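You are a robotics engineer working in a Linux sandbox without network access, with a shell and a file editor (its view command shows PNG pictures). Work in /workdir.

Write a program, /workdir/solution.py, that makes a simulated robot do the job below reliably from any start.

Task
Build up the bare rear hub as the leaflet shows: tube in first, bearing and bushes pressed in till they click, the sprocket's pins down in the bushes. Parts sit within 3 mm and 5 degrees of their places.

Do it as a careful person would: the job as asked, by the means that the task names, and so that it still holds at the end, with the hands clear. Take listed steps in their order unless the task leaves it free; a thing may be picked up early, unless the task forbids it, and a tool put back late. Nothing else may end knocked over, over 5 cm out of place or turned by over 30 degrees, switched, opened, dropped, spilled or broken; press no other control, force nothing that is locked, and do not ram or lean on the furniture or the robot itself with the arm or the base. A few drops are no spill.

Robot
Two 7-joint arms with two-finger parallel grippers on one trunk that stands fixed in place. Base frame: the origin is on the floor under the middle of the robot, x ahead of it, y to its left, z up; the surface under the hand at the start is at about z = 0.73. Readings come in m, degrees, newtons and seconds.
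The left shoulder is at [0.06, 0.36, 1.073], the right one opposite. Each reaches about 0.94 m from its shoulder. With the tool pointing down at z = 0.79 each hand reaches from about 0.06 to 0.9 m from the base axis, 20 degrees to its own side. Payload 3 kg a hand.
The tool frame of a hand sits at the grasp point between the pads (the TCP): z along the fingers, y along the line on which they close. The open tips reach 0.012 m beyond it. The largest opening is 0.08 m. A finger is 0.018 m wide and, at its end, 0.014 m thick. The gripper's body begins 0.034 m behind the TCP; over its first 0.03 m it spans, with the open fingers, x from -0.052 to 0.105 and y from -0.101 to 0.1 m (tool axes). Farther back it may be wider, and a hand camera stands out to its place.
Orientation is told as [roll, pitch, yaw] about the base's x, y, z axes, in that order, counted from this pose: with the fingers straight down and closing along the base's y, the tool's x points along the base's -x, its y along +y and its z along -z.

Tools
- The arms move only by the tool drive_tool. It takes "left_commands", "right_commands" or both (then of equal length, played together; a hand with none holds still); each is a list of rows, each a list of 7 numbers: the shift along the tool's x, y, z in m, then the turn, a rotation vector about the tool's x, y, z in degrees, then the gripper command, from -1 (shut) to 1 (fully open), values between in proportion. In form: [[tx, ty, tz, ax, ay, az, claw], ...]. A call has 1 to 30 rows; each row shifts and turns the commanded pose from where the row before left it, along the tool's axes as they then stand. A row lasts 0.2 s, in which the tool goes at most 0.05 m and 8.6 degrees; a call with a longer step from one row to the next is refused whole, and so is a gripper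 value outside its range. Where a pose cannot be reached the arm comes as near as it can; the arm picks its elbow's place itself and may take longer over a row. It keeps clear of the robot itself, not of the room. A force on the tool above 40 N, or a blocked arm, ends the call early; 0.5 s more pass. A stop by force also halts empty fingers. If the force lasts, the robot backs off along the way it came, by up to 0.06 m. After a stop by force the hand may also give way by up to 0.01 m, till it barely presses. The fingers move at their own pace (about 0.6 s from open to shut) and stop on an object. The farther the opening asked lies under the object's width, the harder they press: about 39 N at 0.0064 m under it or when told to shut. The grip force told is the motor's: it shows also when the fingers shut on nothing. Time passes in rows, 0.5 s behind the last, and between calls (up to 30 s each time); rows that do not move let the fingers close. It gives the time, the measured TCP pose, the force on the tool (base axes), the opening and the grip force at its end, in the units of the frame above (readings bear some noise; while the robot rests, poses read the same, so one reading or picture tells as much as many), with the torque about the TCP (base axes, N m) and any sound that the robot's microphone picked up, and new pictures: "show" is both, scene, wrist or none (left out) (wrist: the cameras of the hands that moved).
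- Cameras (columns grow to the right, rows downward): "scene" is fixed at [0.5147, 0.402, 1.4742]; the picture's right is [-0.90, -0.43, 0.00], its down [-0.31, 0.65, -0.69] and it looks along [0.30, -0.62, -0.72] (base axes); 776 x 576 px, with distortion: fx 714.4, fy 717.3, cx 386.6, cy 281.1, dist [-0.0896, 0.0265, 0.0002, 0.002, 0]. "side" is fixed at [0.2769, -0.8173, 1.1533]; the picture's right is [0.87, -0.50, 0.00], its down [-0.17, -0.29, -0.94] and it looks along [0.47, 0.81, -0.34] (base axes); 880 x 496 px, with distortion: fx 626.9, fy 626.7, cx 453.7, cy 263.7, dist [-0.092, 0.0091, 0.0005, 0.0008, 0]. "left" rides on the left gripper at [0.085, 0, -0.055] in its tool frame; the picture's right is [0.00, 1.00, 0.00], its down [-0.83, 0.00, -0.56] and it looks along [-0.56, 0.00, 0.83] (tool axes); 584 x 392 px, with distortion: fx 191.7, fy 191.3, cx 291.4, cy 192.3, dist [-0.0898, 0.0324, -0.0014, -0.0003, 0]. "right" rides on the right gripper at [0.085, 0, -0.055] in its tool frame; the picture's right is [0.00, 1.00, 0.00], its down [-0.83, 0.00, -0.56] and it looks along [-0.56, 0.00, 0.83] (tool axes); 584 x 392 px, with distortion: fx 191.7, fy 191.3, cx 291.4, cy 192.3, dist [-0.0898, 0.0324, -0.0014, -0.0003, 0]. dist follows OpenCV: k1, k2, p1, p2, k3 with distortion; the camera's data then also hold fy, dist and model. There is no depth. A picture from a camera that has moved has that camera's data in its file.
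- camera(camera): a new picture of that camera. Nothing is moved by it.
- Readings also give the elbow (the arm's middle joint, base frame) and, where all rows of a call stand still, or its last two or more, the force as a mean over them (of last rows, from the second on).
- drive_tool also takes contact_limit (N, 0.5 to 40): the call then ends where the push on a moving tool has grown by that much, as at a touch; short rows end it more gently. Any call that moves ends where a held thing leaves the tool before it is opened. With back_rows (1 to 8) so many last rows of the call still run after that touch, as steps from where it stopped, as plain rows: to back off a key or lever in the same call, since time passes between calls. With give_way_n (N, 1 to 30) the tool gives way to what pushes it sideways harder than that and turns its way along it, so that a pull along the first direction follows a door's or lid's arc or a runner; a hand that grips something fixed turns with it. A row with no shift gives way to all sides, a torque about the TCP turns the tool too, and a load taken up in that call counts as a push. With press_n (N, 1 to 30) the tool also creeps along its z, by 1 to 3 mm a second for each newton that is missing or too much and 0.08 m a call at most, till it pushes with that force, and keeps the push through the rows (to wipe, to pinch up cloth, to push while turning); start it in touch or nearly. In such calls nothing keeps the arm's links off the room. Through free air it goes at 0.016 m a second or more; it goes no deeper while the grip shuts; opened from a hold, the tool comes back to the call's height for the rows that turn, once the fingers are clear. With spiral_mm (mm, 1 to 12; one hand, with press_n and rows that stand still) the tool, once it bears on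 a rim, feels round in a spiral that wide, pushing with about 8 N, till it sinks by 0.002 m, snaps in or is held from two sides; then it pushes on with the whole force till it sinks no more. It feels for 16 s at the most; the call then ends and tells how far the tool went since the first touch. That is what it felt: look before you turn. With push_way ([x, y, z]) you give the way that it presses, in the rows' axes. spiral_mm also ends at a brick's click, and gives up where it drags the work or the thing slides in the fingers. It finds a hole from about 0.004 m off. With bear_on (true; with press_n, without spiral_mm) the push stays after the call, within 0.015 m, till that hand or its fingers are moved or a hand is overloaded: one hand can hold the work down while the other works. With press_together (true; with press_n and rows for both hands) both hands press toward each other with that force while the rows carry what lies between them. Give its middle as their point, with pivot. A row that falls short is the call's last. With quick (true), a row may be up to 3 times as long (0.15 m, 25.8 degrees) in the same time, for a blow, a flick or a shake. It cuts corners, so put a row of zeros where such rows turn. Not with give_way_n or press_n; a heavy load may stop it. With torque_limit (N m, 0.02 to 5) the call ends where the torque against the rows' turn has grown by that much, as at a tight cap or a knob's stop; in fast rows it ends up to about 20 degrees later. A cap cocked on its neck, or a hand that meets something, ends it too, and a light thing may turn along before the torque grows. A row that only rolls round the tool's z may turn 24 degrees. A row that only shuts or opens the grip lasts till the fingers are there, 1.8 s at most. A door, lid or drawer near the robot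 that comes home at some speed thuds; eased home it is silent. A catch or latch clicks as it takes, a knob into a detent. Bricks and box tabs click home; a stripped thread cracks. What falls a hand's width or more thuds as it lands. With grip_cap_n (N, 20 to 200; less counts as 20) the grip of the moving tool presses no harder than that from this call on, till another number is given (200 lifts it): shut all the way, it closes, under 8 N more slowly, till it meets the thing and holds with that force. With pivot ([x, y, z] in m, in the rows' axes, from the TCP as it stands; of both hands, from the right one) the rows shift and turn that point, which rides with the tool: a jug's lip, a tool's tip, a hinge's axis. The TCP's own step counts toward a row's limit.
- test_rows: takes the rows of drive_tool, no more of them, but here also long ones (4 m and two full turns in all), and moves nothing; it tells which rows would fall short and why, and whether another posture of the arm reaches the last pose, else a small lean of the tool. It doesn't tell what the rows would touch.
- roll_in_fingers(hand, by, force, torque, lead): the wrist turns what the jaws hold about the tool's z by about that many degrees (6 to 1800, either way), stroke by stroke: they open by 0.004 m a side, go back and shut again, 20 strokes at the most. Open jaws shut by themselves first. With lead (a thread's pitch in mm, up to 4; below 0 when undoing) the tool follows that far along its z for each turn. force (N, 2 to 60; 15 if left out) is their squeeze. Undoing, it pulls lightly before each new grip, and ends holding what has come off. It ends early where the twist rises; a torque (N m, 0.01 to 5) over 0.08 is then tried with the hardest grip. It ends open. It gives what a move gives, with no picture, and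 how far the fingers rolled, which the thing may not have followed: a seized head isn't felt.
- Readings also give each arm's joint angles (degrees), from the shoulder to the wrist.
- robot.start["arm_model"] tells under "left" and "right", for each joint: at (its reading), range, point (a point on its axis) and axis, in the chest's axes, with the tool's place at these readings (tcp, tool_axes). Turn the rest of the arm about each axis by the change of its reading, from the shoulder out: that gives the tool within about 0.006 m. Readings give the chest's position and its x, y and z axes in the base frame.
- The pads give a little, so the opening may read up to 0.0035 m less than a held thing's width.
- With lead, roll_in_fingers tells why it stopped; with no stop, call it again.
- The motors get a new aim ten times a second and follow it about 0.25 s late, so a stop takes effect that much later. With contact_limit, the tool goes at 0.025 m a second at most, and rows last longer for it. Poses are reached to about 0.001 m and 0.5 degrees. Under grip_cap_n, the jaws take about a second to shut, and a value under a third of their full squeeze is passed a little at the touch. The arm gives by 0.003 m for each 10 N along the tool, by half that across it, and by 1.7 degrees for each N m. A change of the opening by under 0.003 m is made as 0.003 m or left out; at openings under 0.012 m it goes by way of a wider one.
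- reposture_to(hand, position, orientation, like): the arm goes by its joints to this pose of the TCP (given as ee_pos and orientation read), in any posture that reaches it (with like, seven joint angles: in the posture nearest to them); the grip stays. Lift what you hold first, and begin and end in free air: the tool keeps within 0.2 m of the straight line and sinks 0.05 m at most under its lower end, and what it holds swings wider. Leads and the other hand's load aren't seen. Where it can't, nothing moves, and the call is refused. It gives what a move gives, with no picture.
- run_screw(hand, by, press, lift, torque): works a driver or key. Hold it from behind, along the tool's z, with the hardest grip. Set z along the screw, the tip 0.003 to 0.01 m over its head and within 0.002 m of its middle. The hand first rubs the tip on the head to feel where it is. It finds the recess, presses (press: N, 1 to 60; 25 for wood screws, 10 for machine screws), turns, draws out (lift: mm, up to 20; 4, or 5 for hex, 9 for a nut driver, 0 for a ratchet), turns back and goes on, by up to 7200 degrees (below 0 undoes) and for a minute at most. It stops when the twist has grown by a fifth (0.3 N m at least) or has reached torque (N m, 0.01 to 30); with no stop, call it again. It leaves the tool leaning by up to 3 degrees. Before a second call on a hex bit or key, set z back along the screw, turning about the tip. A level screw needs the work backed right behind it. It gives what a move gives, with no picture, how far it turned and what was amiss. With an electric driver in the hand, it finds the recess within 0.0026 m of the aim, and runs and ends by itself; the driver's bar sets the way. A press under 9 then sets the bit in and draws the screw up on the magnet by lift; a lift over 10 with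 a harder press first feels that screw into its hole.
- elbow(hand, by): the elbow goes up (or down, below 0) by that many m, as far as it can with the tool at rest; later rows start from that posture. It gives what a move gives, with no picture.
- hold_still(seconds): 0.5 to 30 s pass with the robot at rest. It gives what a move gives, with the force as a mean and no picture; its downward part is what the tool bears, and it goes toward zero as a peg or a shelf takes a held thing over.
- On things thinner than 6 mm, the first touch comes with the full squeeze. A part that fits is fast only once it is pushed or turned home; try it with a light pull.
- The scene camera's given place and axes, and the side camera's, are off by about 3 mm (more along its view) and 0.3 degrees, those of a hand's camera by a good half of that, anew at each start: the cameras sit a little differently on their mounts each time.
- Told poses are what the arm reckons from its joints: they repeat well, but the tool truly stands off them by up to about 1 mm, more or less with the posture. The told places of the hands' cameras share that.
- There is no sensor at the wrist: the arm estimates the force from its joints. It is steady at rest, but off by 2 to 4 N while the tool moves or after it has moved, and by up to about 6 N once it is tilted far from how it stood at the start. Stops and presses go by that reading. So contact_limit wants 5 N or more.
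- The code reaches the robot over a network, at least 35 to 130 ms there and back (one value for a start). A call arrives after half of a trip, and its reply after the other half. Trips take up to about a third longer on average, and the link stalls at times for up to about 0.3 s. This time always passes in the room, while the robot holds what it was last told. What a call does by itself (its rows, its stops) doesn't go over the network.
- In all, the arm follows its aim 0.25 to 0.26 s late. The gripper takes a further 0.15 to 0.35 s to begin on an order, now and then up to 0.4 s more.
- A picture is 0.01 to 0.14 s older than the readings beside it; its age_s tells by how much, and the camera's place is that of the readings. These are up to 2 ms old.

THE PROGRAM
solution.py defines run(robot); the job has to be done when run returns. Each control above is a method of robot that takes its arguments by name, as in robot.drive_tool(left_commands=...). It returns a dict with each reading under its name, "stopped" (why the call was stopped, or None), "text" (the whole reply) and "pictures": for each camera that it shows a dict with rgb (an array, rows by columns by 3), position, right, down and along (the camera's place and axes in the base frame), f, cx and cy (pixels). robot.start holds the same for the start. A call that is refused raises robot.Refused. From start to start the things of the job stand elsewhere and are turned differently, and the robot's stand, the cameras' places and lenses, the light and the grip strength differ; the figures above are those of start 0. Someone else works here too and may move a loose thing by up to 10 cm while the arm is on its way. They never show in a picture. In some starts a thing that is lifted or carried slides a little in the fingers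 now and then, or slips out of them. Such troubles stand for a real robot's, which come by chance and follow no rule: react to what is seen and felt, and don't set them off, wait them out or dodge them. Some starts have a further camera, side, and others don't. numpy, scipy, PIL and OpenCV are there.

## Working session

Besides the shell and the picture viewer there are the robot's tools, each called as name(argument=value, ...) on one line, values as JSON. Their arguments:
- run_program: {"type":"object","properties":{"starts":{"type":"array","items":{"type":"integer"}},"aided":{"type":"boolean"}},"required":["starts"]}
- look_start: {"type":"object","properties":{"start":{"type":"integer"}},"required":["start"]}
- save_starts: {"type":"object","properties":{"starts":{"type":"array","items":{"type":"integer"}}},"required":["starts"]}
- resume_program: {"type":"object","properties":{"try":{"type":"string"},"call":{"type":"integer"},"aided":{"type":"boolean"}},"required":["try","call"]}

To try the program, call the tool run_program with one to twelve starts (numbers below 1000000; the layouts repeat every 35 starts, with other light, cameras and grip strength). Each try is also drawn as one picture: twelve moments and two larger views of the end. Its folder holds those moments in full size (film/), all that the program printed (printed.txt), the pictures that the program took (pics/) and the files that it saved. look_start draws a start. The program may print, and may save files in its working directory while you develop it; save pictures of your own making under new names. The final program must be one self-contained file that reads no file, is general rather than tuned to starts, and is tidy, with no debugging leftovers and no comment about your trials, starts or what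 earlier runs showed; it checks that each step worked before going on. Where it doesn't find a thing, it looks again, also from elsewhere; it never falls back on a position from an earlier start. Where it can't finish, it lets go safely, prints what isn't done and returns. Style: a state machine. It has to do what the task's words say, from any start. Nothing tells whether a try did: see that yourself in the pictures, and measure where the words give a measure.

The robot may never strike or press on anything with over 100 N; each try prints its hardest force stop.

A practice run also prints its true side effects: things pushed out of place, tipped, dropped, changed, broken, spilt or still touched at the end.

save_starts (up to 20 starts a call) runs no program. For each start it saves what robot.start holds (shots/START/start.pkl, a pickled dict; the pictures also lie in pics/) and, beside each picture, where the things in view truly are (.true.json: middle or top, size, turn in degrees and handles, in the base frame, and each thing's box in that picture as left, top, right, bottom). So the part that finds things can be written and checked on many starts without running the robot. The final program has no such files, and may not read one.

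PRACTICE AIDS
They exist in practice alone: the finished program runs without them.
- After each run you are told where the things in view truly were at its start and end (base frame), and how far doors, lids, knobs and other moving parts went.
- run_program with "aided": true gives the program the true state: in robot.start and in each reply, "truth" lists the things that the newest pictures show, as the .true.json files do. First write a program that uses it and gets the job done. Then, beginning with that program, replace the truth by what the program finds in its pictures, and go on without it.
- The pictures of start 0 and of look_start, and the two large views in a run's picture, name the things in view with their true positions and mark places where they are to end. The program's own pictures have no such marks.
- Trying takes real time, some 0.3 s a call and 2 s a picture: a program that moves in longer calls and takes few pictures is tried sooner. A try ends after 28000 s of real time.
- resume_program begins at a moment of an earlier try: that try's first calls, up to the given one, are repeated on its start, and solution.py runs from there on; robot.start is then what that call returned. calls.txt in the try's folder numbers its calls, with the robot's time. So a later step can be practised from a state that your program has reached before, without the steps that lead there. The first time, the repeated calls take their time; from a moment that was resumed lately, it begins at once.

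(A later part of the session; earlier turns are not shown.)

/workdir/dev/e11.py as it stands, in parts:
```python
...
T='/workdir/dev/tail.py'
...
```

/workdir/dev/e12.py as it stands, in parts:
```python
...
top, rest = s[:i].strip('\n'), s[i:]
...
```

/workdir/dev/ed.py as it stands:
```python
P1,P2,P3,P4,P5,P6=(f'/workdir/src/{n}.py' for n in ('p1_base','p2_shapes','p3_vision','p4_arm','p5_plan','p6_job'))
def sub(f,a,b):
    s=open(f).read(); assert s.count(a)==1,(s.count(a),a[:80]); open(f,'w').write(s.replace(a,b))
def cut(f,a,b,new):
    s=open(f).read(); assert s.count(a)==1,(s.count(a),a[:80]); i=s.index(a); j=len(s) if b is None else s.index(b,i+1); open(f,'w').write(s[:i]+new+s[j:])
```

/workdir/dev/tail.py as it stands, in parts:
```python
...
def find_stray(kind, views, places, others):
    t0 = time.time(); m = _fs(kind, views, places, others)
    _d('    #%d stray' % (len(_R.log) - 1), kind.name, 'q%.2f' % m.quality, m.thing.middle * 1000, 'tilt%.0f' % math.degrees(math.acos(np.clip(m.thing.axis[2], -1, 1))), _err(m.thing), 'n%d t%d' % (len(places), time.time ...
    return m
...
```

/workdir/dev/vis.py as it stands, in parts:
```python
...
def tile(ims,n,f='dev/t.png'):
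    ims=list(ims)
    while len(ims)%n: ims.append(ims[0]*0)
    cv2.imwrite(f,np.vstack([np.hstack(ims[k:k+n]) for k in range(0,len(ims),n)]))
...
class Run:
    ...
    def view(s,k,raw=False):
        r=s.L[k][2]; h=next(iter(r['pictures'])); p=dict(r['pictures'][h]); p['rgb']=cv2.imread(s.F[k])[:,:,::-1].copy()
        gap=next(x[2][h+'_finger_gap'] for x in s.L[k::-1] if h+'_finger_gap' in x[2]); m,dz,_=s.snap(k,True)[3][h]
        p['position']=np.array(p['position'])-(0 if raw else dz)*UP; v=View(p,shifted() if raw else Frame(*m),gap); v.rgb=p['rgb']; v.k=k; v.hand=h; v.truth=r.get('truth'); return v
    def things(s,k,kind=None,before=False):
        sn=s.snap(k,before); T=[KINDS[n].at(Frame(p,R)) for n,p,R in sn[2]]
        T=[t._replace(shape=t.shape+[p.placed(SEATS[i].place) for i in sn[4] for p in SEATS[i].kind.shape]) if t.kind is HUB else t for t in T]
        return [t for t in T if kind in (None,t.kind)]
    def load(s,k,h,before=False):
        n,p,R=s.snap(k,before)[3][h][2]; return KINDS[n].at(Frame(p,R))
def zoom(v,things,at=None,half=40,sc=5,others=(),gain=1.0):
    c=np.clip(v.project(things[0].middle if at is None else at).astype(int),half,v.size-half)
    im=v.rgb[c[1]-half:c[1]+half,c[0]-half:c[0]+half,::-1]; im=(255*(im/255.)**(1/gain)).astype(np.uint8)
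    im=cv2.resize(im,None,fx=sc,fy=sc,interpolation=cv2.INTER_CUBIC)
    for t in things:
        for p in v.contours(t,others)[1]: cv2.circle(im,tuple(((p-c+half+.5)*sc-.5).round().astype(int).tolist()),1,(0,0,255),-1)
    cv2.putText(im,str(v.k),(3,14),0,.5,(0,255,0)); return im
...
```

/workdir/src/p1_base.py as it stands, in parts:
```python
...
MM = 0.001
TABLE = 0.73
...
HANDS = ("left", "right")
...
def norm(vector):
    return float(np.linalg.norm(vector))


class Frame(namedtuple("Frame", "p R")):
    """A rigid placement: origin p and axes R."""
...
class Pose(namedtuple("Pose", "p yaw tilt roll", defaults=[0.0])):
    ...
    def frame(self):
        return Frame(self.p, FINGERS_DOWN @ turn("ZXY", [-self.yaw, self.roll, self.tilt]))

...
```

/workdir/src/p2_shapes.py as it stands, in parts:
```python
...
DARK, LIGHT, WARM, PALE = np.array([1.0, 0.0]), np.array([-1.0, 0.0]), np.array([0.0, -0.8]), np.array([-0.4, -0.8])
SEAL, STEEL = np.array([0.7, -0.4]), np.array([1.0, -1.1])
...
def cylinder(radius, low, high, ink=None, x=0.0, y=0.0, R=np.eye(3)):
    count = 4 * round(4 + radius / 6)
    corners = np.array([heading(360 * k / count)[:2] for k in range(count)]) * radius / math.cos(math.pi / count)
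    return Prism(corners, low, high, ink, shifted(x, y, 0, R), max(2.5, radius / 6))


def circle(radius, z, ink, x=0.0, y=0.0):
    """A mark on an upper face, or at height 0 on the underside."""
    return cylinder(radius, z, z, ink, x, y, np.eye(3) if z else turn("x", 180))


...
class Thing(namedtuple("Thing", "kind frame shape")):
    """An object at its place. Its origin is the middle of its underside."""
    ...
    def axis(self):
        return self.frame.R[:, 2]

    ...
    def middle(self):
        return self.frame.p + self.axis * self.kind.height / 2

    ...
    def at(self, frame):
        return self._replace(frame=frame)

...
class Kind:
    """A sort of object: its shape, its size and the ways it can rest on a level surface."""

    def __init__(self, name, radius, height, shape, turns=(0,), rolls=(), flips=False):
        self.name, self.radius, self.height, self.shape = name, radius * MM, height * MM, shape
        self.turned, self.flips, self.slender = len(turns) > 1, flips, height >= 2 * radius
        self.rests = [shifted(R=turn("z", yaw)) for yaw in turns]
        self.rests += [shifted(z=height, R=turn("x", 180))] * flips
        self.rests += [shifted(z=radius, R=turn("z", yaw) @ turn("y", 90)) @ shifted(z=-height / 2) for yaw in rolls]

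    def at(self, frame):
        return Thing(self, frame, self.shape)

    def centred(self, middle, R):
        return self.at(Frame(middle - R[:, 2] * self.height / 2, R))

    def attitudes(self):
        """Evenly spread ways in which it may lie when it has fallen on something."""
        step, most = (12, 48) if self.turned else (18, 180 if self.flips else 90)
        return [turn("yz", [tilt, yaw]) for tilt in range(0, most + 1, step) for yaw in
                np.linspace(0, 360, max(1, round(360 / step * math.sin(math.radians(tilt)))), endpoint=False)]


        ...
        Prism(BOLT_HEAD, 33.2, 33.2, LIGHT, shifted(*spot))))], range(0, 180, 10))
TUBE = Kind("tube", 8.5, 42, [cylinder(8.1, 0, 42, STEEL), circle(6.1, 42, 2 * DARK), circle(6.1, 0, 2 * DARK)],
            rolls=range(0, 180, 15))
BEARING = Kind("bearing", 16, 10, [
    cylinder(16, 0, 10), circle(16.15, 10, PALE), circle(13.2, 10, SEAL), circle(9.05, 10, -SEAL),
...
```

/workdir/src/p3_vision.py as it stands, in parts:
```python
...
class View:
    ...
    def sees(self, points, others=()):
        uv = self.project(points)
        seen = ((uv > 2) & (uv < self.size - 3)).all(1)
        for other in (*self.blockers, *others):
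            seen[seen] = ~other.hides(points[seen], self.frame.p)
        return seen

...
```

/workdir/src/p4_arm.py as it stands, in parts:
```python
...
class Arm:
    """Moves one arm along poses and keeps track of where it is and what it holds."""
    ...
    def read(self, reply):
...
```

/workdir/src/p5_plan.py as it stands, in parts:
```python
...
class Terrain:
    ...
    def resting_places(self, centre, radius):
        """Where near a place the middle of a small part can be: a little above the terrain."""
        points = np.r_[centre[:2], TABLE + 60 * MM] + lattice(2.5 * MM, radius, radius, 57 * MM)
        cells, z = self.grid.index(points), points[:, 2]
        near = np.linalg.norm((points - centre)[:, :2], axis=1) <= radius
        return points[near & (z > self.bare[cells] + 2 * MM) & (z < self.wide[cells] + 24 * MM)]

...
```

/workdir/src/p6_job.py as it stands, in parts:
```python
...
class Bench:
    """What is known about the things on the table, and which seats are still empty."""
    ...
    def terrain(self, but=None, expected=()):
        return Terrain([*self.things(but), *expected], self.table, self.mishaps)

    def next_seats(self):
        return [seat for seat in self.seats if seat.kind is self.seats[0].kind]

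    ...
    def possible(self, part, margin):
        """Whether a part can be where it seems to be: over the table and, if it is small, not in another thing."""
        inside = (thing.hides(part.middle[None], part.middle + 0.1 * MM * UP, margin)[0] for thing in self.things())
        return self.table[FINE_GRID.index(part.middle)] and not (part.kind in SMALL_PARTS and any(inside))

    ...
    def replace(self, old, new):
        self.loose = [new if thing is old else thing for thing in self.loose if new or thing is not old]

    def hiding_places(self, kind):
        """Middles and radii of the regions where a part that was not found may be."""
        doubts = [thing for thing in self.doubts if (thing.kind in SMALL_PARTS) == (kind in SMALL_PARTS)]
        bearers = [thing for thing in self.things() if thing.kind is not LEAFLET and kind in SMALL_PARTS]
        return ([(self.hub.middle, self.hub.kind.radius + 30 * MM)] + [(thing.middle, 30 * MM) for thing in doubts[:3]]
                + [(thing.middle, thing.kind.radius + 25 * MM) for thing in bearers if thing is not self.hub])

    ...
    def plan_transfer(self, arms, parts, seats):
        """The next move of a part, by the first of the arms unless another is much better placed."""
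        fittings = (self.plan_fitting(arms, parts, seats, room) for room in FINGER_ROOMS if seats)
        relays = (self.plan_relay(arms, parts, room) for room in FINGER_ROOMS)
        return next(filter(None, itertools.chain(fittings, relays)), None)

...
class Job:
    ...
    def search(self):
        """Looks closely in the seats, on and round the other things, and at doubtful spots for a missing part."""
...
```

run_program(starts=[131,132,133,134,149,161], aided=true)

```text
start 131: the program ran to its end; ended at 1293 s after 454 calls; force stops 0; side effects: none; picture: runs/024_start131/film.png
truly, at the start (base frame, m): bare rear hub middle [0.782, -0.101, 0.774], turned -91.0 degrees; black bearing spacer tube middle [0.708, 0.043, 0.751], turned -108.0 degrees; rear sprocket middle [0.599, -0.297, 0.749], turned 59.0 degrees; axle collar middle [0.753, 0.04, 0.742], turned -10.0 degrees; sealed wheel bearing middle [0.71, 0.108, 0.735], turned 54.0 degrees; rubber cush bush middle [0.58, -0.061, 0.744], turned 42.0 degrees; rubber cush bush middle [0.632, -0.091, 0.744], turned -49.0 degrees; rubber cush bush middle [0.805, 0.126, 0.744], turned -14.0 degrees; rubber cush bush middle [0.591, -0.144, 0.744], turned -2.0 degrees; collar block middle [0.775, -0.27, 0.737], turned -90.0 degrees
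truly, at the end (base frame, m): bare rear hub middle [0.782, -0.101, 0.774], turned -91.0 degrees; black bearing spacer tube middle [0.782, -0.101, 0.79], turned -123.0 degrees; rear sprocket middle [0.625, -0.221, 0.749], turned 108.0 degrees; axle collar middle [0.753, 0.04, 0.742], turned -10.0 degrees; sealed wheel bearing middle [0.782, -0.101, 0.816], turned 24.0 degrees; rubber cush bush middle [0.81, -0.073, 0.784], turned -51.0 degrees; rubber cush bush middle [0.753, -0.129, 0.784], turned -153.0 degrees; rubber cush bush middle [0.754, -0.072, 0.784], turned -44.0 degrees; rubber cush bush middle [0.81, -0.129, 0.784], turned 13.0 degrees; blue plastic tray middle [0.76, 0.445, 0.745], turned -90.0 degrees
Setback: test drop.
Setback: the bush had to be set down.
Setback: the bush is not where it was.
Setback: test drop.
Setback: the search for the sprocket was in vain.
Setback: the sprocket is not in sight.
Setback: the search for the sprocket was in vain.
Setback: the sprocket is not in sight.
Setback: the search for the sprocket was in vain.
Setback: the sprocket is not in sight.
Setback: the search for the sprocket was in vain.
Setback: the sprocket is not in sight.
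Setback: the search for the sprocket was in vain.
Setback: the sprocket is not in sight.
Not done: sprocket, collar.

start 132: the program ran to its end; ended at 1123 s after 531 calls; force stops 0; side effects: none; picture: runs/024_start132/film.png
truly, at the start (base frame, m): bare rear hub middle [0.784, -0.042, 0.774], turned -90.0 degrees; black bearing spacer tube middle [0.607, 0.066, 0.751], turned -83.0 degrees; rear sprocket middle [0.637, -0.256, 0.749], turned -95.0 degrees; axle collar middle [0.665, -0.094, 0.742], turned 0.0 degrees; sealed wheel bearing middle [0.766, 0.112, 0.735], turned 45.0 degrees; rubber cush bush middle [0.842, 0.135, 0.744], turned -51.0 degrees; rubber cush bush middle [0.801, -0.161, 0.744], turned -60.0 degrees; rubber cush bush middle [0.612, -0.116, 0.744], turned 122.0 degrees; rubber cush bush middle [0.635, 0.192, 0.744], turned 103.0 degrees; collar block middle [0.775, -0.22, 0.737], turned -90.0 degrees
truly, at the end (base frame, m): bare rear hub middle [0.78, -0.103, 0.774], turned -90.0 degrees; black bearing spacer tube middle [0.78, -0.103, 0.79], turned -84.0 degrees; rear sprocket middle [0.779, -0.104, 0.801], turned 0.0 degrees; axle collar middle [0.779, -0.103, 0.825], turned 59.0 degrees; sealed wheel bearing middle [0.78, -0.103, 0.816], turned -45.0 degrees; rubber cush bush middle [0.751, -0.075, 0.784], turned -80.0 degrees; rubber cush bush middle [0.808, -0.132, 0.784], turned -179.0 degrees; rubber cush bush middle [0.751, -0.131, 0.784], turned -4.0 degrees; rubber cush bush middle [0.808, -0.075, 0.784], turned 74.0 degrees; blue plastic tray middle [0.76, 0.495, 0.745], turned -90.0 degrees
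Setback: the tube slipped out of the fingers.
Setback: test drop.
Setback: test drop.
Setback: the collar had to be shoved.
Setback: the collar had to be shoved.
Setback: the collar had to be shoved.
Setback: the collar had to be shoved.
Setback: the collar had to be shoved.
Setback: the hub had to be drawn aside.
Setback: the hub had to be drawn aside.
The hub is built up.

start 133: the program ran to its end; ended at 856 s after 428 calls; force stops 0; side effects: none; picture: runs/024_start133/film.png
truly, at the start (base frame, m): bare rear hub middle [0.787, -0.094, 0.774], turned -172.0 degrees; black bearing spacer tube middle [0.628, 0.19, 0.751], turned -147.0 degrees; rear sprocket middle [0.594, -0.31, 0.749], turned 85.0 degrees; axle collar middle [0.656, -0.137, 0.742], turned -118.0 degrees; sealed wheel bearing middle [0.82, 0.097, 0.735], turned 150.0 degrees; rubber cush bush middle [0.752, 0.143, 0.744], turned -29.0 degrees; rubber cush bush middle [0.618, -0.054, 0.744], turned 159.0 degrees; rubber cush bush middle [0.581, -0.191, 0.744], turned -61.0 degrees; rubber cush bush middle [0.765, 0.048, 0.744], turned -11.0 degrees; collar block middle [0.775, -0.27, 0.737], turned -90.0 degrees
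truly, at the end (base frame, m): bare rear hub middle [0.767, -0.126, 0.774], turned -170.0 degrees; black bearing spacer tube middle [0.766, -0.126, 0.79], turned 174.0 degrees; rear sprocket middle [0.766, -0.126, 0.801], turned -80.0 degrees; axle collar middle [0.766, -0.125, 0.825], turned -88.0 degrees; sealed wheel bearing middle [0.767, -0.126, 0.816], turned -67.0 degrees; rubber cush bush middle [0.734, -0.103, 0.784], turned -58.0 degrees; rubber cush bush middle [0.743, -0.158, 0.784], turned 39.0 degrees; rubber cush bush middle [0.799, -0.149, 0.784], turned 10.0 degrees; rubber cush bush middle [0.79, -0.093, 0.784], turned -11.0 degrees; blue plastic tray middle [0.76, 0.445, 0.745], turned -90.0 degrees
Setback: test drop.
Setback: the tube had to be set down.
Setback: test drop.
Setback: the hub had to be drawn aside.
Setback: the bush is not where it was.
Setback: test drop.
The hub is built up.

start 134: the program ran to its end; ended at 1773 s after 463 calls; force stops 0; side effects: none; picture: runs/024_start134/film.png
truly, at the start (base frame, m): bare rear hub middle [0.789, -0.046, 0.774], turned -87.0 degrees; black bearing spacer tube middle [0.717, 0.066, 0.751], turned -79.0 degrees; rear sprocket middle [0.63, -0.232, 0.749], turned 108.0 degrees; axle collar middle [0.856, -0.176, 0.742], turned -166.0 degrees; sealed wheel bearing middle [0.666, 0.001, 0.735], turned -94.0 degrees; rubber cush bush middle [0.67, -0.075, 0.744], turned -102.0 degrees; rubber cush bush middle [0.718, 0.195, 0.744], turned -5.0 degrees; rubber cush bush middle [0.601, -0.053, 0.744], turned -106.0 degrees; rubber cush bush middle [0.801, 0.093, 0.744], turned 179.0 degrees; collar block middle [0.775, -0.22, 0.737], turned -90.0 degrees
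truly, at the end (base frame, m): bare rear hub middle [0.772, -0.105, 0.774], turned -87.0 degrees; black bearing spacer tube middle [0.775, -0.114, 0.824], turned -109.0 degrees; rear sprocket middle [0.63, -0.232, 0.749], turned 108.0 degrees; axle collar middle [0.856, -0.176, 0.742], turned -166.0 degrees; sealed wheel bearing middle [0.666, 0.001, 0.735], turned -94.0 degrees; rubber cush bush middle [0.67, -0.075, 0.744], turned -102.0 degrees; rubber cush bush middle [0.718, 0.195, 0.744], turned -5.0 degrees; rubber cush bush middle [0.601, -0.053, 0.744], turned -106.0 degrees; rubber cush bush middle [0.801, 0.093, 0.744], turned 179.0 degrees; blue plastic tray middle [0.76, 0.495, 0.745], turned -90.0 degrees
Setback: the hub is not where it was.
Setback: test drop.
Setback: the search for the tube was in vain.
Setback: the tube is not in sight.
Setback: the search for the tube was in vain.
Setback: the tube is not in sight.
Setback: the search for the tube was in vain.
Setback: the tube is not in sight.
Setback: the search for the tube was in vain.
Setback: the tube is not in sight.
Setback: the search for the tube was in vain.
Not done: tube, bearing, bush, bush, bush, bush, sprocket, collar.

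start 149: the program ran to its end; ended at 1100 s after 511 calls; force stops 0; side effects: none; picture: runs/024_start149/film.png
truly, at the start (base frame, m): bare rear hub middle [0.789, -0.18, 0.774], turned -83.0 degrees; black bearing spacer tube middle [0.809, -0.057, 0.751], turned 97.0 degrees; rear sprocket middle [0.613, -0.169, 0.749], turned 83.0 degrees; axle collar middle [0.711, -0.381, 0.742], turned 152.0 degrees; sealed wheel bearing middle [0.592, 0.005, 0.735], turned -59.0 degrees; rubber cush bush middle [0.76, 0.014, 0.744], turned -51.0 degrees; rubber cush bush middle [0.744, 0.073, 0.744], turned 7.0 degrees; rubber cush bush middle [0.652, -0.059, 0.744], turned -172.0 degrees; rubber cush bush middle [0.877, 0.128, 0.744], turned 158.0 degrees; blue plastic tray middle [0.76, 0.395, 0.745], turned -90.0 degrees; collar block middle [0.755, -0.341, 0.737], turned -107.0 degrees
truly, at the end (base frame, m): bare rear hub middle [0.789, -0.18, 0.774], turned -83.0 degrees; black bearing spacer tube middle [0.789, -0.18, 0.79], turned 67.0 degrees; rear sprocket middle [0.789, -0.18, 0.801], turned -173.0 degrees; axle collar middle [0.789, -0.179, 0.825], turned -135.0 degrees; sealed wheel bearing middle [0.789, -0.18, 0.816], turned -20.0 degrees; rubber cush bush middle [0.764, -0.211, 0.784], turned 159.0 degrees; rubber cush bush middle [0.814, -0.148, 0.784], turned 46.0 degrees; rubber cush bush middle [0.82, -0.205, 0.784], turned 143.0 degrees; rubber cush bush middle [0.758, -0.155, 0.784], turned -54.0 degrees; collar block middle [0.755, -0.341, 0.737], turned -107.0 degrees; blue plastic tray middle [0.76, 0.395, 0.745], turned -90.0 degrees
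Setback: test drop.
Setback: the bush slipped out of the fingers.
Setback: test drop.
Setback: test drop.
Setback: the collar had to be set down.
Setback: the collar slipped out of the fingers.
Setback: the collar had to be set down.
The hub is built up.

start 161: the program ran to its end; ended at 682 s after 376 calls; force stops 0; side effects: none; picture: runs/024_start161/film.png
truly, at the start (base frame, m): bare rear hub middle [0.788, 0.029, 0.774], turned -85.0 degrees; black bearing spacer tube middle [0.734, 0.165, 0.751], turned -60.0 degrees; rear sprocket middle [0.583, -0.131, 0.749], turned -149.0 degrees; axle collar middle [0.837, -0.084, 0.742], turned -17.0 degrees; sealed wheel bearing middle [0.782, 0.34, 0.735], turned -45.0 degrees; rubber cush bush middle [0.609, 0.129, 0.744], turned 145.0 degrees; rubber cush bush middle [0.624, 0.046, 0.744], turned -173.0 degrees; rubber cush bush middle [0.564, 0.332, 0.744], turned 26.0 degrees; rubber cush bush middle [0.611, 0.233, 0.744], turned 126.0 degrees; collar block middle [0.775, -0.12, 0.737], turned -90.0 degrees
truly, at the end (base frame, m): bare rear hub middle [0.786, 0.029, 0.774], turned -86.0 degrees; black bearing spacer tube middle [0.786, 0.029, 0.79], turned -89.0 degrees; rear sprocket middle [0.786, 0.029, 0.801], turned -176.0 degrees; axle collar middle [0.786, 0.029, 0.825], turned -1.0 degrees; sealed wheel bearing middle [0.786, 0.029, 0.816], turned -102.0 degrees; rubber cush bush middle [0.756, 0.055, 0.784], turned -95.0 degrees; rubber cush bush middle [0.76, -0.001, 0.784], turned -143.0 degrees; rubber cush bush middle [0.816, 0.003, 0.784], turned -139.0 degrees; rubber cush bush middle [0.812, 0.059, 0.784], turned 81.0 degrees
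Setback: test drop.
Setback: the bearing is not where it was.
Setback: the bearing did not go in.
Setback: the fingers did not get hold of the collar.
Setback: the collar did not go in.
The hub is built up.
```

```bash
cd /workdir/dev; grep "stray\|DROP" ../runs/024_start131/diag.txt | tail -7 | cut -c1-150; grep "stray\|DROP" ../runs/024_start134/diag.txt | head -5 | cut -c1-150; grep "stray.*err\[ *-*[0-9]\. \|stray tube q0.[4-9]" ../runs/024_start134/diag.txt | cut -c1-150 | head -6; python - <<'EOF'
from vis import *
ims=[]
for name,kind in (('024_start131','sprocket'),('024_start134','tube')):
    r=Run(name); kd=max(int(l.split()[1][1:]) for l in open(r.d+'/diag.txt') if l.startswith('recover') and 0) if 0 else None
    tr=[x for k in sorted(r.F)[-30:] for x in (r.L[k][2].get('truth') or []) if kind in x['name']][-1]; c=np.array(tr['centre']); print(c,tr.get('tilt'))
    ks=sorted(sorted(r.F)[-45:],key=lambda k:(lambda v:norm(v.frame.p-c)+10*(not v.sees(c[None])[0]))(r.view(k)))[:9:3]
    ims+=[zoom(r.view(k),[],c,60 if kind=='sprocket' else 40,3 if kind=='sprocket' else 4,gain=1.4) for k in ks]
tile([cv2.resize(i,(300,300)) for i in ims],3,'/workdir/dev/t.png')
EOF
```

```text
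    #378 stray sprocket q0.24 [ 624.3 -222.3  733.8] tilt7 err[ -0.7  -1.3 -15.2] tilt180 n9261 t32
    #396 stray sprocket q0.28 [ 741.9 -119.2  749.7] tilt48 err[116.9 101.8   0.7] tilt180 n9261 t38
    #404 stray sprocket q0.25 [ 623.8 -219.8  732.2] tilt2 err[ -1.2   1.2 -16.8] tilt180 n9261 t26
    #421 stray sprocket q0.19 [784.6 -69.2 784.9] tilt51 err[159.6 151.8  35.9] tilt180 n9261 t29
    #429 stray sprocket q0.27 [ 625.1 -220.5  733.1] tilt3 err[  0.1   0.5 -15.9] tilt180 n9261 t35
    #445 stray sprocket q0.25 [765.7 -68.8 760.4] tilt1 err[140.7 152.2  11.4] tilt180 n9261 t28
    #453 stray sprocket q0.29 [ 624.3 -220.1  732.4] tilt1 err[ -0.7   0.9 -16.6] tilt180 n9261 t25
  !! DROP tube [767.6 -91.9 880. ]
    #75 stray tube q0.48 [754.  -88.9 790.8] tilt91 err[-21.   25.1 -33.2] tilt70 n69955 t81
    #77 stray tube q0.15 [ 990.4 -284.7  751. ] tilt90 err[ 215.4 -170.7  -73. ] tilt70 n4313 t2
    #85 stray tube q0.35 [ 630.4 -230.6  773.9] tilt63 err[-144.6 -116.6  -50.1] tilt70 n44828 t60
    #92 stray tube q0.57 [ 756.2 -216.8  738.8] tilt87 err[ -18.8 -102.8  -85.2] tilt70 n20849 t21
    #75 stray tube q0.48 [754.  -88.9 790.8] tilt91 err[-21.   25.1 -33.2] tilt70 n69955 t81
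    #92 stray tube q0.57 [ 756.2 -216.8  738.8] tilt87 err[ -18.8 -102.8  -85.2] tilt70 n20849 t21
    #98 stray tube q0.44 [669.6  -3.8 736.1] tilt7 err[-105.4  110.2  -87.9] tilt70 n8341 t10
    #114 stray tube q0.50 [808.2  89.6 773.1] tilt17 err[ 33.2 203.6 -50.9] tilt70 n7823 t8
    #140 stray tube q0.51 [674.3 -79.  752.7] tilt3 err[-100.7   35.   -71.3] tilt70 n8938 t8
    #147 stray tube q0.41 [605.4 -55.5 754.8] tilt6 err[-169.6   58.5  -69.2] tilt70 n7768 t7
[ 0.6 -0.2  0.7] 180
[ 0.8 -0.1  0.8] 70
```

View /workdir/dev/t.png

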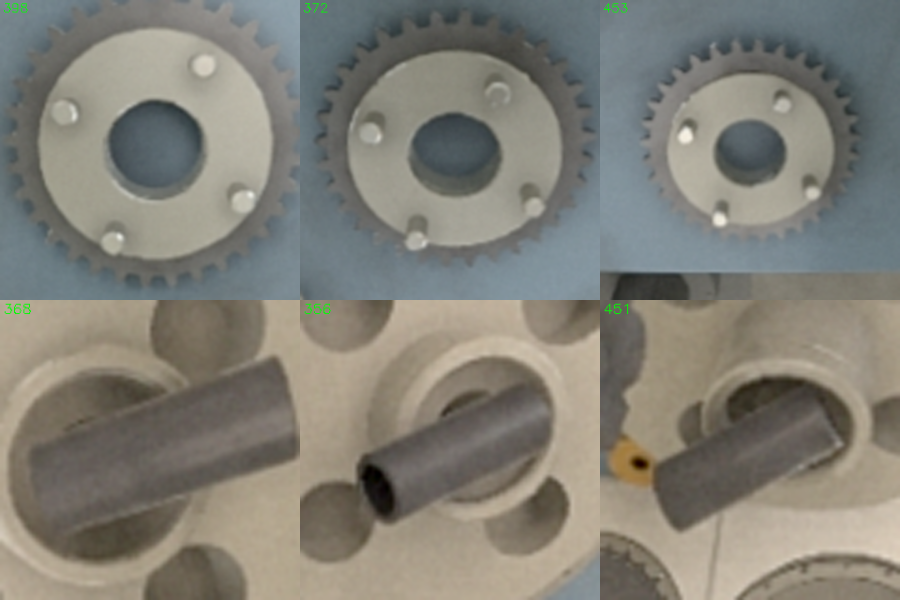

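```bash
cd /workdir/dev; python - <<'EOF'
import glob,pickle,re,numpy as np,collections
rows=[]
for d in sorted(glob.glob('/workdir/runs/*/diag.txt')):
    L=open(d).read().splitlines(); state=None
    idx=[i for i,l in enumerate(L) if 'slipped out' in l]
    if not idx: continue
    log=pickle.load(open(d.replace('diag.txt','log.pkl'),'rb'))
    for i in idx:
        st=next(l for l in L[i::-1] if l and l[0]!=' '); nx=next((l for l in L[i:] if l and l[0]!=' '),None)
        k=int(re.search(r'#(\d+)',nx).group(1)); n,kw,r=log[k]; h='left' if 'left_commands' in kw else 'right'
        if h+'_ee_pos' not in r: continue
        hub=[x['centre'] for _,_,q in log[:k] for x in (q.get('truth') or []) if 'bare rear hub' in x['name']]
        rows.append((L[i].split()[2],st.split()[0],round(r[h+'_ee_pos'][2]-.73,2),round(float(np.linalg.norm(np.subtract(r[h+'_ee_pos'],hub[-1])[:2])),2) if hub else None))
print(len(rows)); print(collections.Counter((a,b) for a,b,_,_ in rows)); print(sorted((c,d) for a,b,c,d in rows))
EOF
```

```text
33
Counter({('bush', 'carry'): 5, ('bush', 'grasp'): 5, ('collar', 'grasp'): 5, ('bearing', 'grasp'): 4, ('sprocket', 'grasp'): 4, ('tube', 'grasp'): 4, ('collar', 'carry'): 2, ('sprocket', 'carry'): 2, ('sprocket', 'align'): 1, ('tube', 'carry'): 1})
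[(0.07, 0.18), (0.07, 0.24), (0.08, 0.21), (0.09, 0.24), (0.1, 0.13), (0.1, 0.21), (0.1, 0.21), (0.1, 0.24), (0.1, 0.33), (0.11, 0.2), (0.11, 0.32), (0.12, 0.11), (0.12, 0.12), (0.13, 0.2), (0.13, 0.28), (0.14, 0.11), (0.15, 0.05), (0.15, 0.08), (0.15, 0.1), (0.15, 0.11), (0.15, 0.13), (0.15, 0.13), (0.15, 0.14), (0.15, 0.14), (0.15, 0.15), (0.15, 0.15), (0.15, 0.17), (0.15, 0.21), (0.15, 0.22), (0.15, 0.26), (0.16, 0.02), (0.18, 0.11), (0.19, 0.11)]
```

```bash
cd /workdir/dev; cat > e16.py <<'EOF'
from ed import *
sub(P2, '''    """A sort of object: its shape, its size and the ways it can rest on a level surface."""

    def __init__(self, name, radius, height, shape, turns=(0,), rolls=(), flips=False):
        self.name, self.radius, self.height, self.shape = name, radius * MM, height * MM, shape
''', '''    """A sort of object: its size, its shape as seen on the table and on the hub, and the ways it can rest."""

    def __init__(self, name, radius, height, shape, turns=(0,), rolls=(), flips=False, on_hub=None):
        self.name, self.radius, self.height = name, radius * MM, height * MM
        self.shape, self.on_hub = shape, on_hub or shape
''')
sub(P2, '''        return self.at(Frame(middle - R[:, 2] * self.height / 2, R))
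''', '''        shape = self.on_hub if middle[2] > TABLE + 50 * MM else self.shape
        return Thing(self, Frame(middle - R[:, 2] * self.height / 2, R), shape)
''')
cut(P2, 'TUBE = Kind(', 'BEARING = Kind(', '''TUBE_MOUTHS = [circle(6.1, z, 2 * DARK) for z in (42, 0)]
TUBE = Kind("tube", 8.5, 42, [cylinder(8.1, 0, 42, STEEL), *TUBE_MOUTHS], rolls=range(0, 180, 15),
            on_hub=[cylinder(8.1, 0, 42, DARK), *TUBE_MOUTHS])
''')
EOF
python e16.py; cat > t_134.py <<'EOF'
from vis import *
exec(''.join(open(f).read() for f in sorted(glob.glob('/workdir/src/p[4-6]*.py'))))
r=Run('024_start134'); V=[r.view(k) for k in sorted(r.F) if k<=75][-3:]; T=r.things(60)
B=Bench(); B.table[:]=1; B.fixed={'leaflet':T[0],'hub':B.assembly.at(T[1].frame)}; B.loose=[t for t in T[2:] if t.kind is not TUBE]
c,rad=B.hiding_places(TUBE)[0]; m=find_stray(TUBE,V,B.terrain().resting_places(c,rad),B.things()); print([v.k for v in V],m.quality,m.thing.middle*1000,np.degrees(np.arccos(m.thing.axis[2])),B.possible(m.thing,0))
B.loose.append(m.thing); arms=[Arm(types.SimpleNamespace(start=r.L[0][2]),h) for h in HANDS]; B.bare_spots=[np.array([.62,.12,TABLE])]
t=B.plan_transfer(arms,[m.thing],B.next_seats()); print(t and (t.cost,t.pick,t.room,t.seat is not None))
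EOF
python t_134.py; grep -n "^recover\|^search" ../runs/024_start134/diag.txt | head -4; awk '/DROP collar/{f=1} f' ../runs/024_start132/diag.txt | grep "DROP\|relocate collar\|stray\|!!\|^approach" | cut -c1-125 | head -24
```

```text
[71, 73, 75] 0.49144469801846974 [753.3 -88.9 790.3] 91.19453636761105 False
None
10:recover #23 t84 right
26:recover #58 t187 right
30:search #68 t226 left
52:recover #147 t710 right
  !! DROP collar [770.  -48.7 880. ]
  !! test drop
    #339 relocate collar q0.54 [697.6 -71.2 741.9] err[-0.4 -0.2 -0.1] tilt90
    #339 relocate collar q0.35 [699.4 -67.7 742. ] err[ 1.4  3.3 -0. ] tilt90
  !! the collar had to be shoved
    #364 relocate collar q0.58 [688.5 -59.1 741.9] err[ 1.5 -1.1 -0.1] tilt90
    #364 relocate collar q0.34 [688.8 -54.9 742. ] err[ 1.8  3.1 -0. ] tilt90
  !! the collar had to be shoved
    #388 relocate collar q0.51 [681.4 -44.5 741.9] err[ 1.4 -0.5 -0.1] tilt90
    #388 relocate collar q0.36 [682.7 -40.7 742. ] err[ 2.7  3.3 -0. ] tilt90
  !! the collar had to be shoved
    #412 relocate collar q0.47 [672.9 -30.6 741.9] err[-0.1 -0.6 -0.1] tilt90
    #412 relocate collar q0.33 [673.8 -28.  742. ] err[ 0.8  2.  -0. ] tilt90
  !! the collar had to be shoved
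    #436 relocate collar q0.44 [665.7 -16.4 741.9] err[ 0.7 -0.4 -0.1] tilt90
    #436 relocate collar q0.30 [668.1 -13.3 742. ] err[ 3.1  2.7 -0. ] tilt90
  !! the collar had to be shoved
  !! the hub had to be drawn aside
  !! the hub had to be drawn aside
approach #495 t1488 left collar [646.  -12.  741.9] c34.2 y-105 t-30 r0 room12 [ 0.  0. 83.]
    #498 relocate collar q0.75 [646.7 -11.5 741.9] err[ 0.7  0.5 -0.1] tilt90
    #498 relocate collar q0.74 [646.7 -11.5 742. ] err[ 0.7  0.5 -0. ] tilt90
    #501 relocate collar q0.80 [646.7 -11.5 741.8] err[ 0.7  0.5 -0.2] tilt90
    #501 relocate collar q0.79 [646.8 -11.5 741.9] err[ 0.8  0.5 -0.1] tilt90
```

```bash
cd /workdir && ls && cat build.sh && wc -l src/* && cat dev/e16.py && cat dev/t_134.py
```

```text
__pycache__
build.sh
dev
old
pics
runs
shots
solution.py
src
start0
#!/bin/sh
cd /workdir
cat src/p*.py > solution.py
[ "$1" = final ] || cat dev/tail.py >> solution.py
python -m py_compile solution.py && wc -l solution.py
  142 src/p1_base.py
  233 src/p2_shapes.py
  320 src/p3_vision.py
  114 src/p4_arm.py
  284 src/p5_plan.py
  616 src/p6_job.py
 1709 total
from ed import *
sub(P2, '''    """A sort of object: its shape, its size and the ways it can rest on a level surface."""

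    def __init__(self, name, radius, height, shape, turns=(0,), rolls=(), flips=False):
        self.name, self.radius, self.height, self.shape = name, radius * MM, height * MM, shape
''', '''    """A sort of object: its size, its shape as seen on the table and on the hub, and the ways it can rest."""

    def __init__(self, name, radius, height, shape, turns=(0,), rolls=(), flips=False, on_hub=None):
        self.name, self.radius, self.height = name, radius * MM, height * MM
        self.shape, self.on_hub = shape, on_hub or shape
''')
sub(P2, '''        return self.at(Frame(middle - R[:, 2] * self.height / 2, R))
''', '''        shape = self.on_hub if middle[2] > TABLE + 50 * MM else self.shape
        return Thing(self, Frame(middle - R[:, 2] * self.height / 2, R), shape)
''')
cut(P2, 'TUBE = Kind(', 'BEARING = Kind(', '''TUBE_MOUTHS = [circle(6.1, z, 2 * DARK) for z in (42, 0)]
TUBE = Kind("tube", 8.5, 42, [cylinder(8.1, 0, 42, STEEL), *TUBE_MOUTHS], rolls=range(0, 180, 15),
            on_hub=[cylinder(8.1, 0, 42, DARK), *TUBE_MOUTHS])
''')
from vis import *
exec(''.join(open(f).read() for f in sorted(glob.glob('/workdir/src/p[4-6]*.py'))))
r=Run('024_start134'); V=[r.view(k) for k in sorted(r.F) if k<=75][-3:]; T=r.things(60)
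B=Bench(); B.table[:]=1; B.fixed={'leaflet':T[0],'hub':B.assembly.at(T[1].frame)}; B.loose=[t for t in T[2:] if t.kind is not TUBE]
c,rad=B.hiding_places(TUBE)[0]; m=find_stray(TUBE,V,B.terrain().resting_places(c,rad),B.things()); print([v.k for v in V],m.quality,m.thing.middle*1000,np.degrees(np.arccos(m.thing.axis[2])),B.possible(m.thing,0))
B.loose.append(m.thing); arms=[Arm(types.SimpleNamespace(start=r.L[0][2]),h) for h in HANDS]; B.bare_spots=[np.array([.62,.12,TABLE])]
t=B.plan_transfer(arms,[m.thing],B.next_seats()); print(t and (t.cost,t.pick,t.room,t.seat is not None))
```

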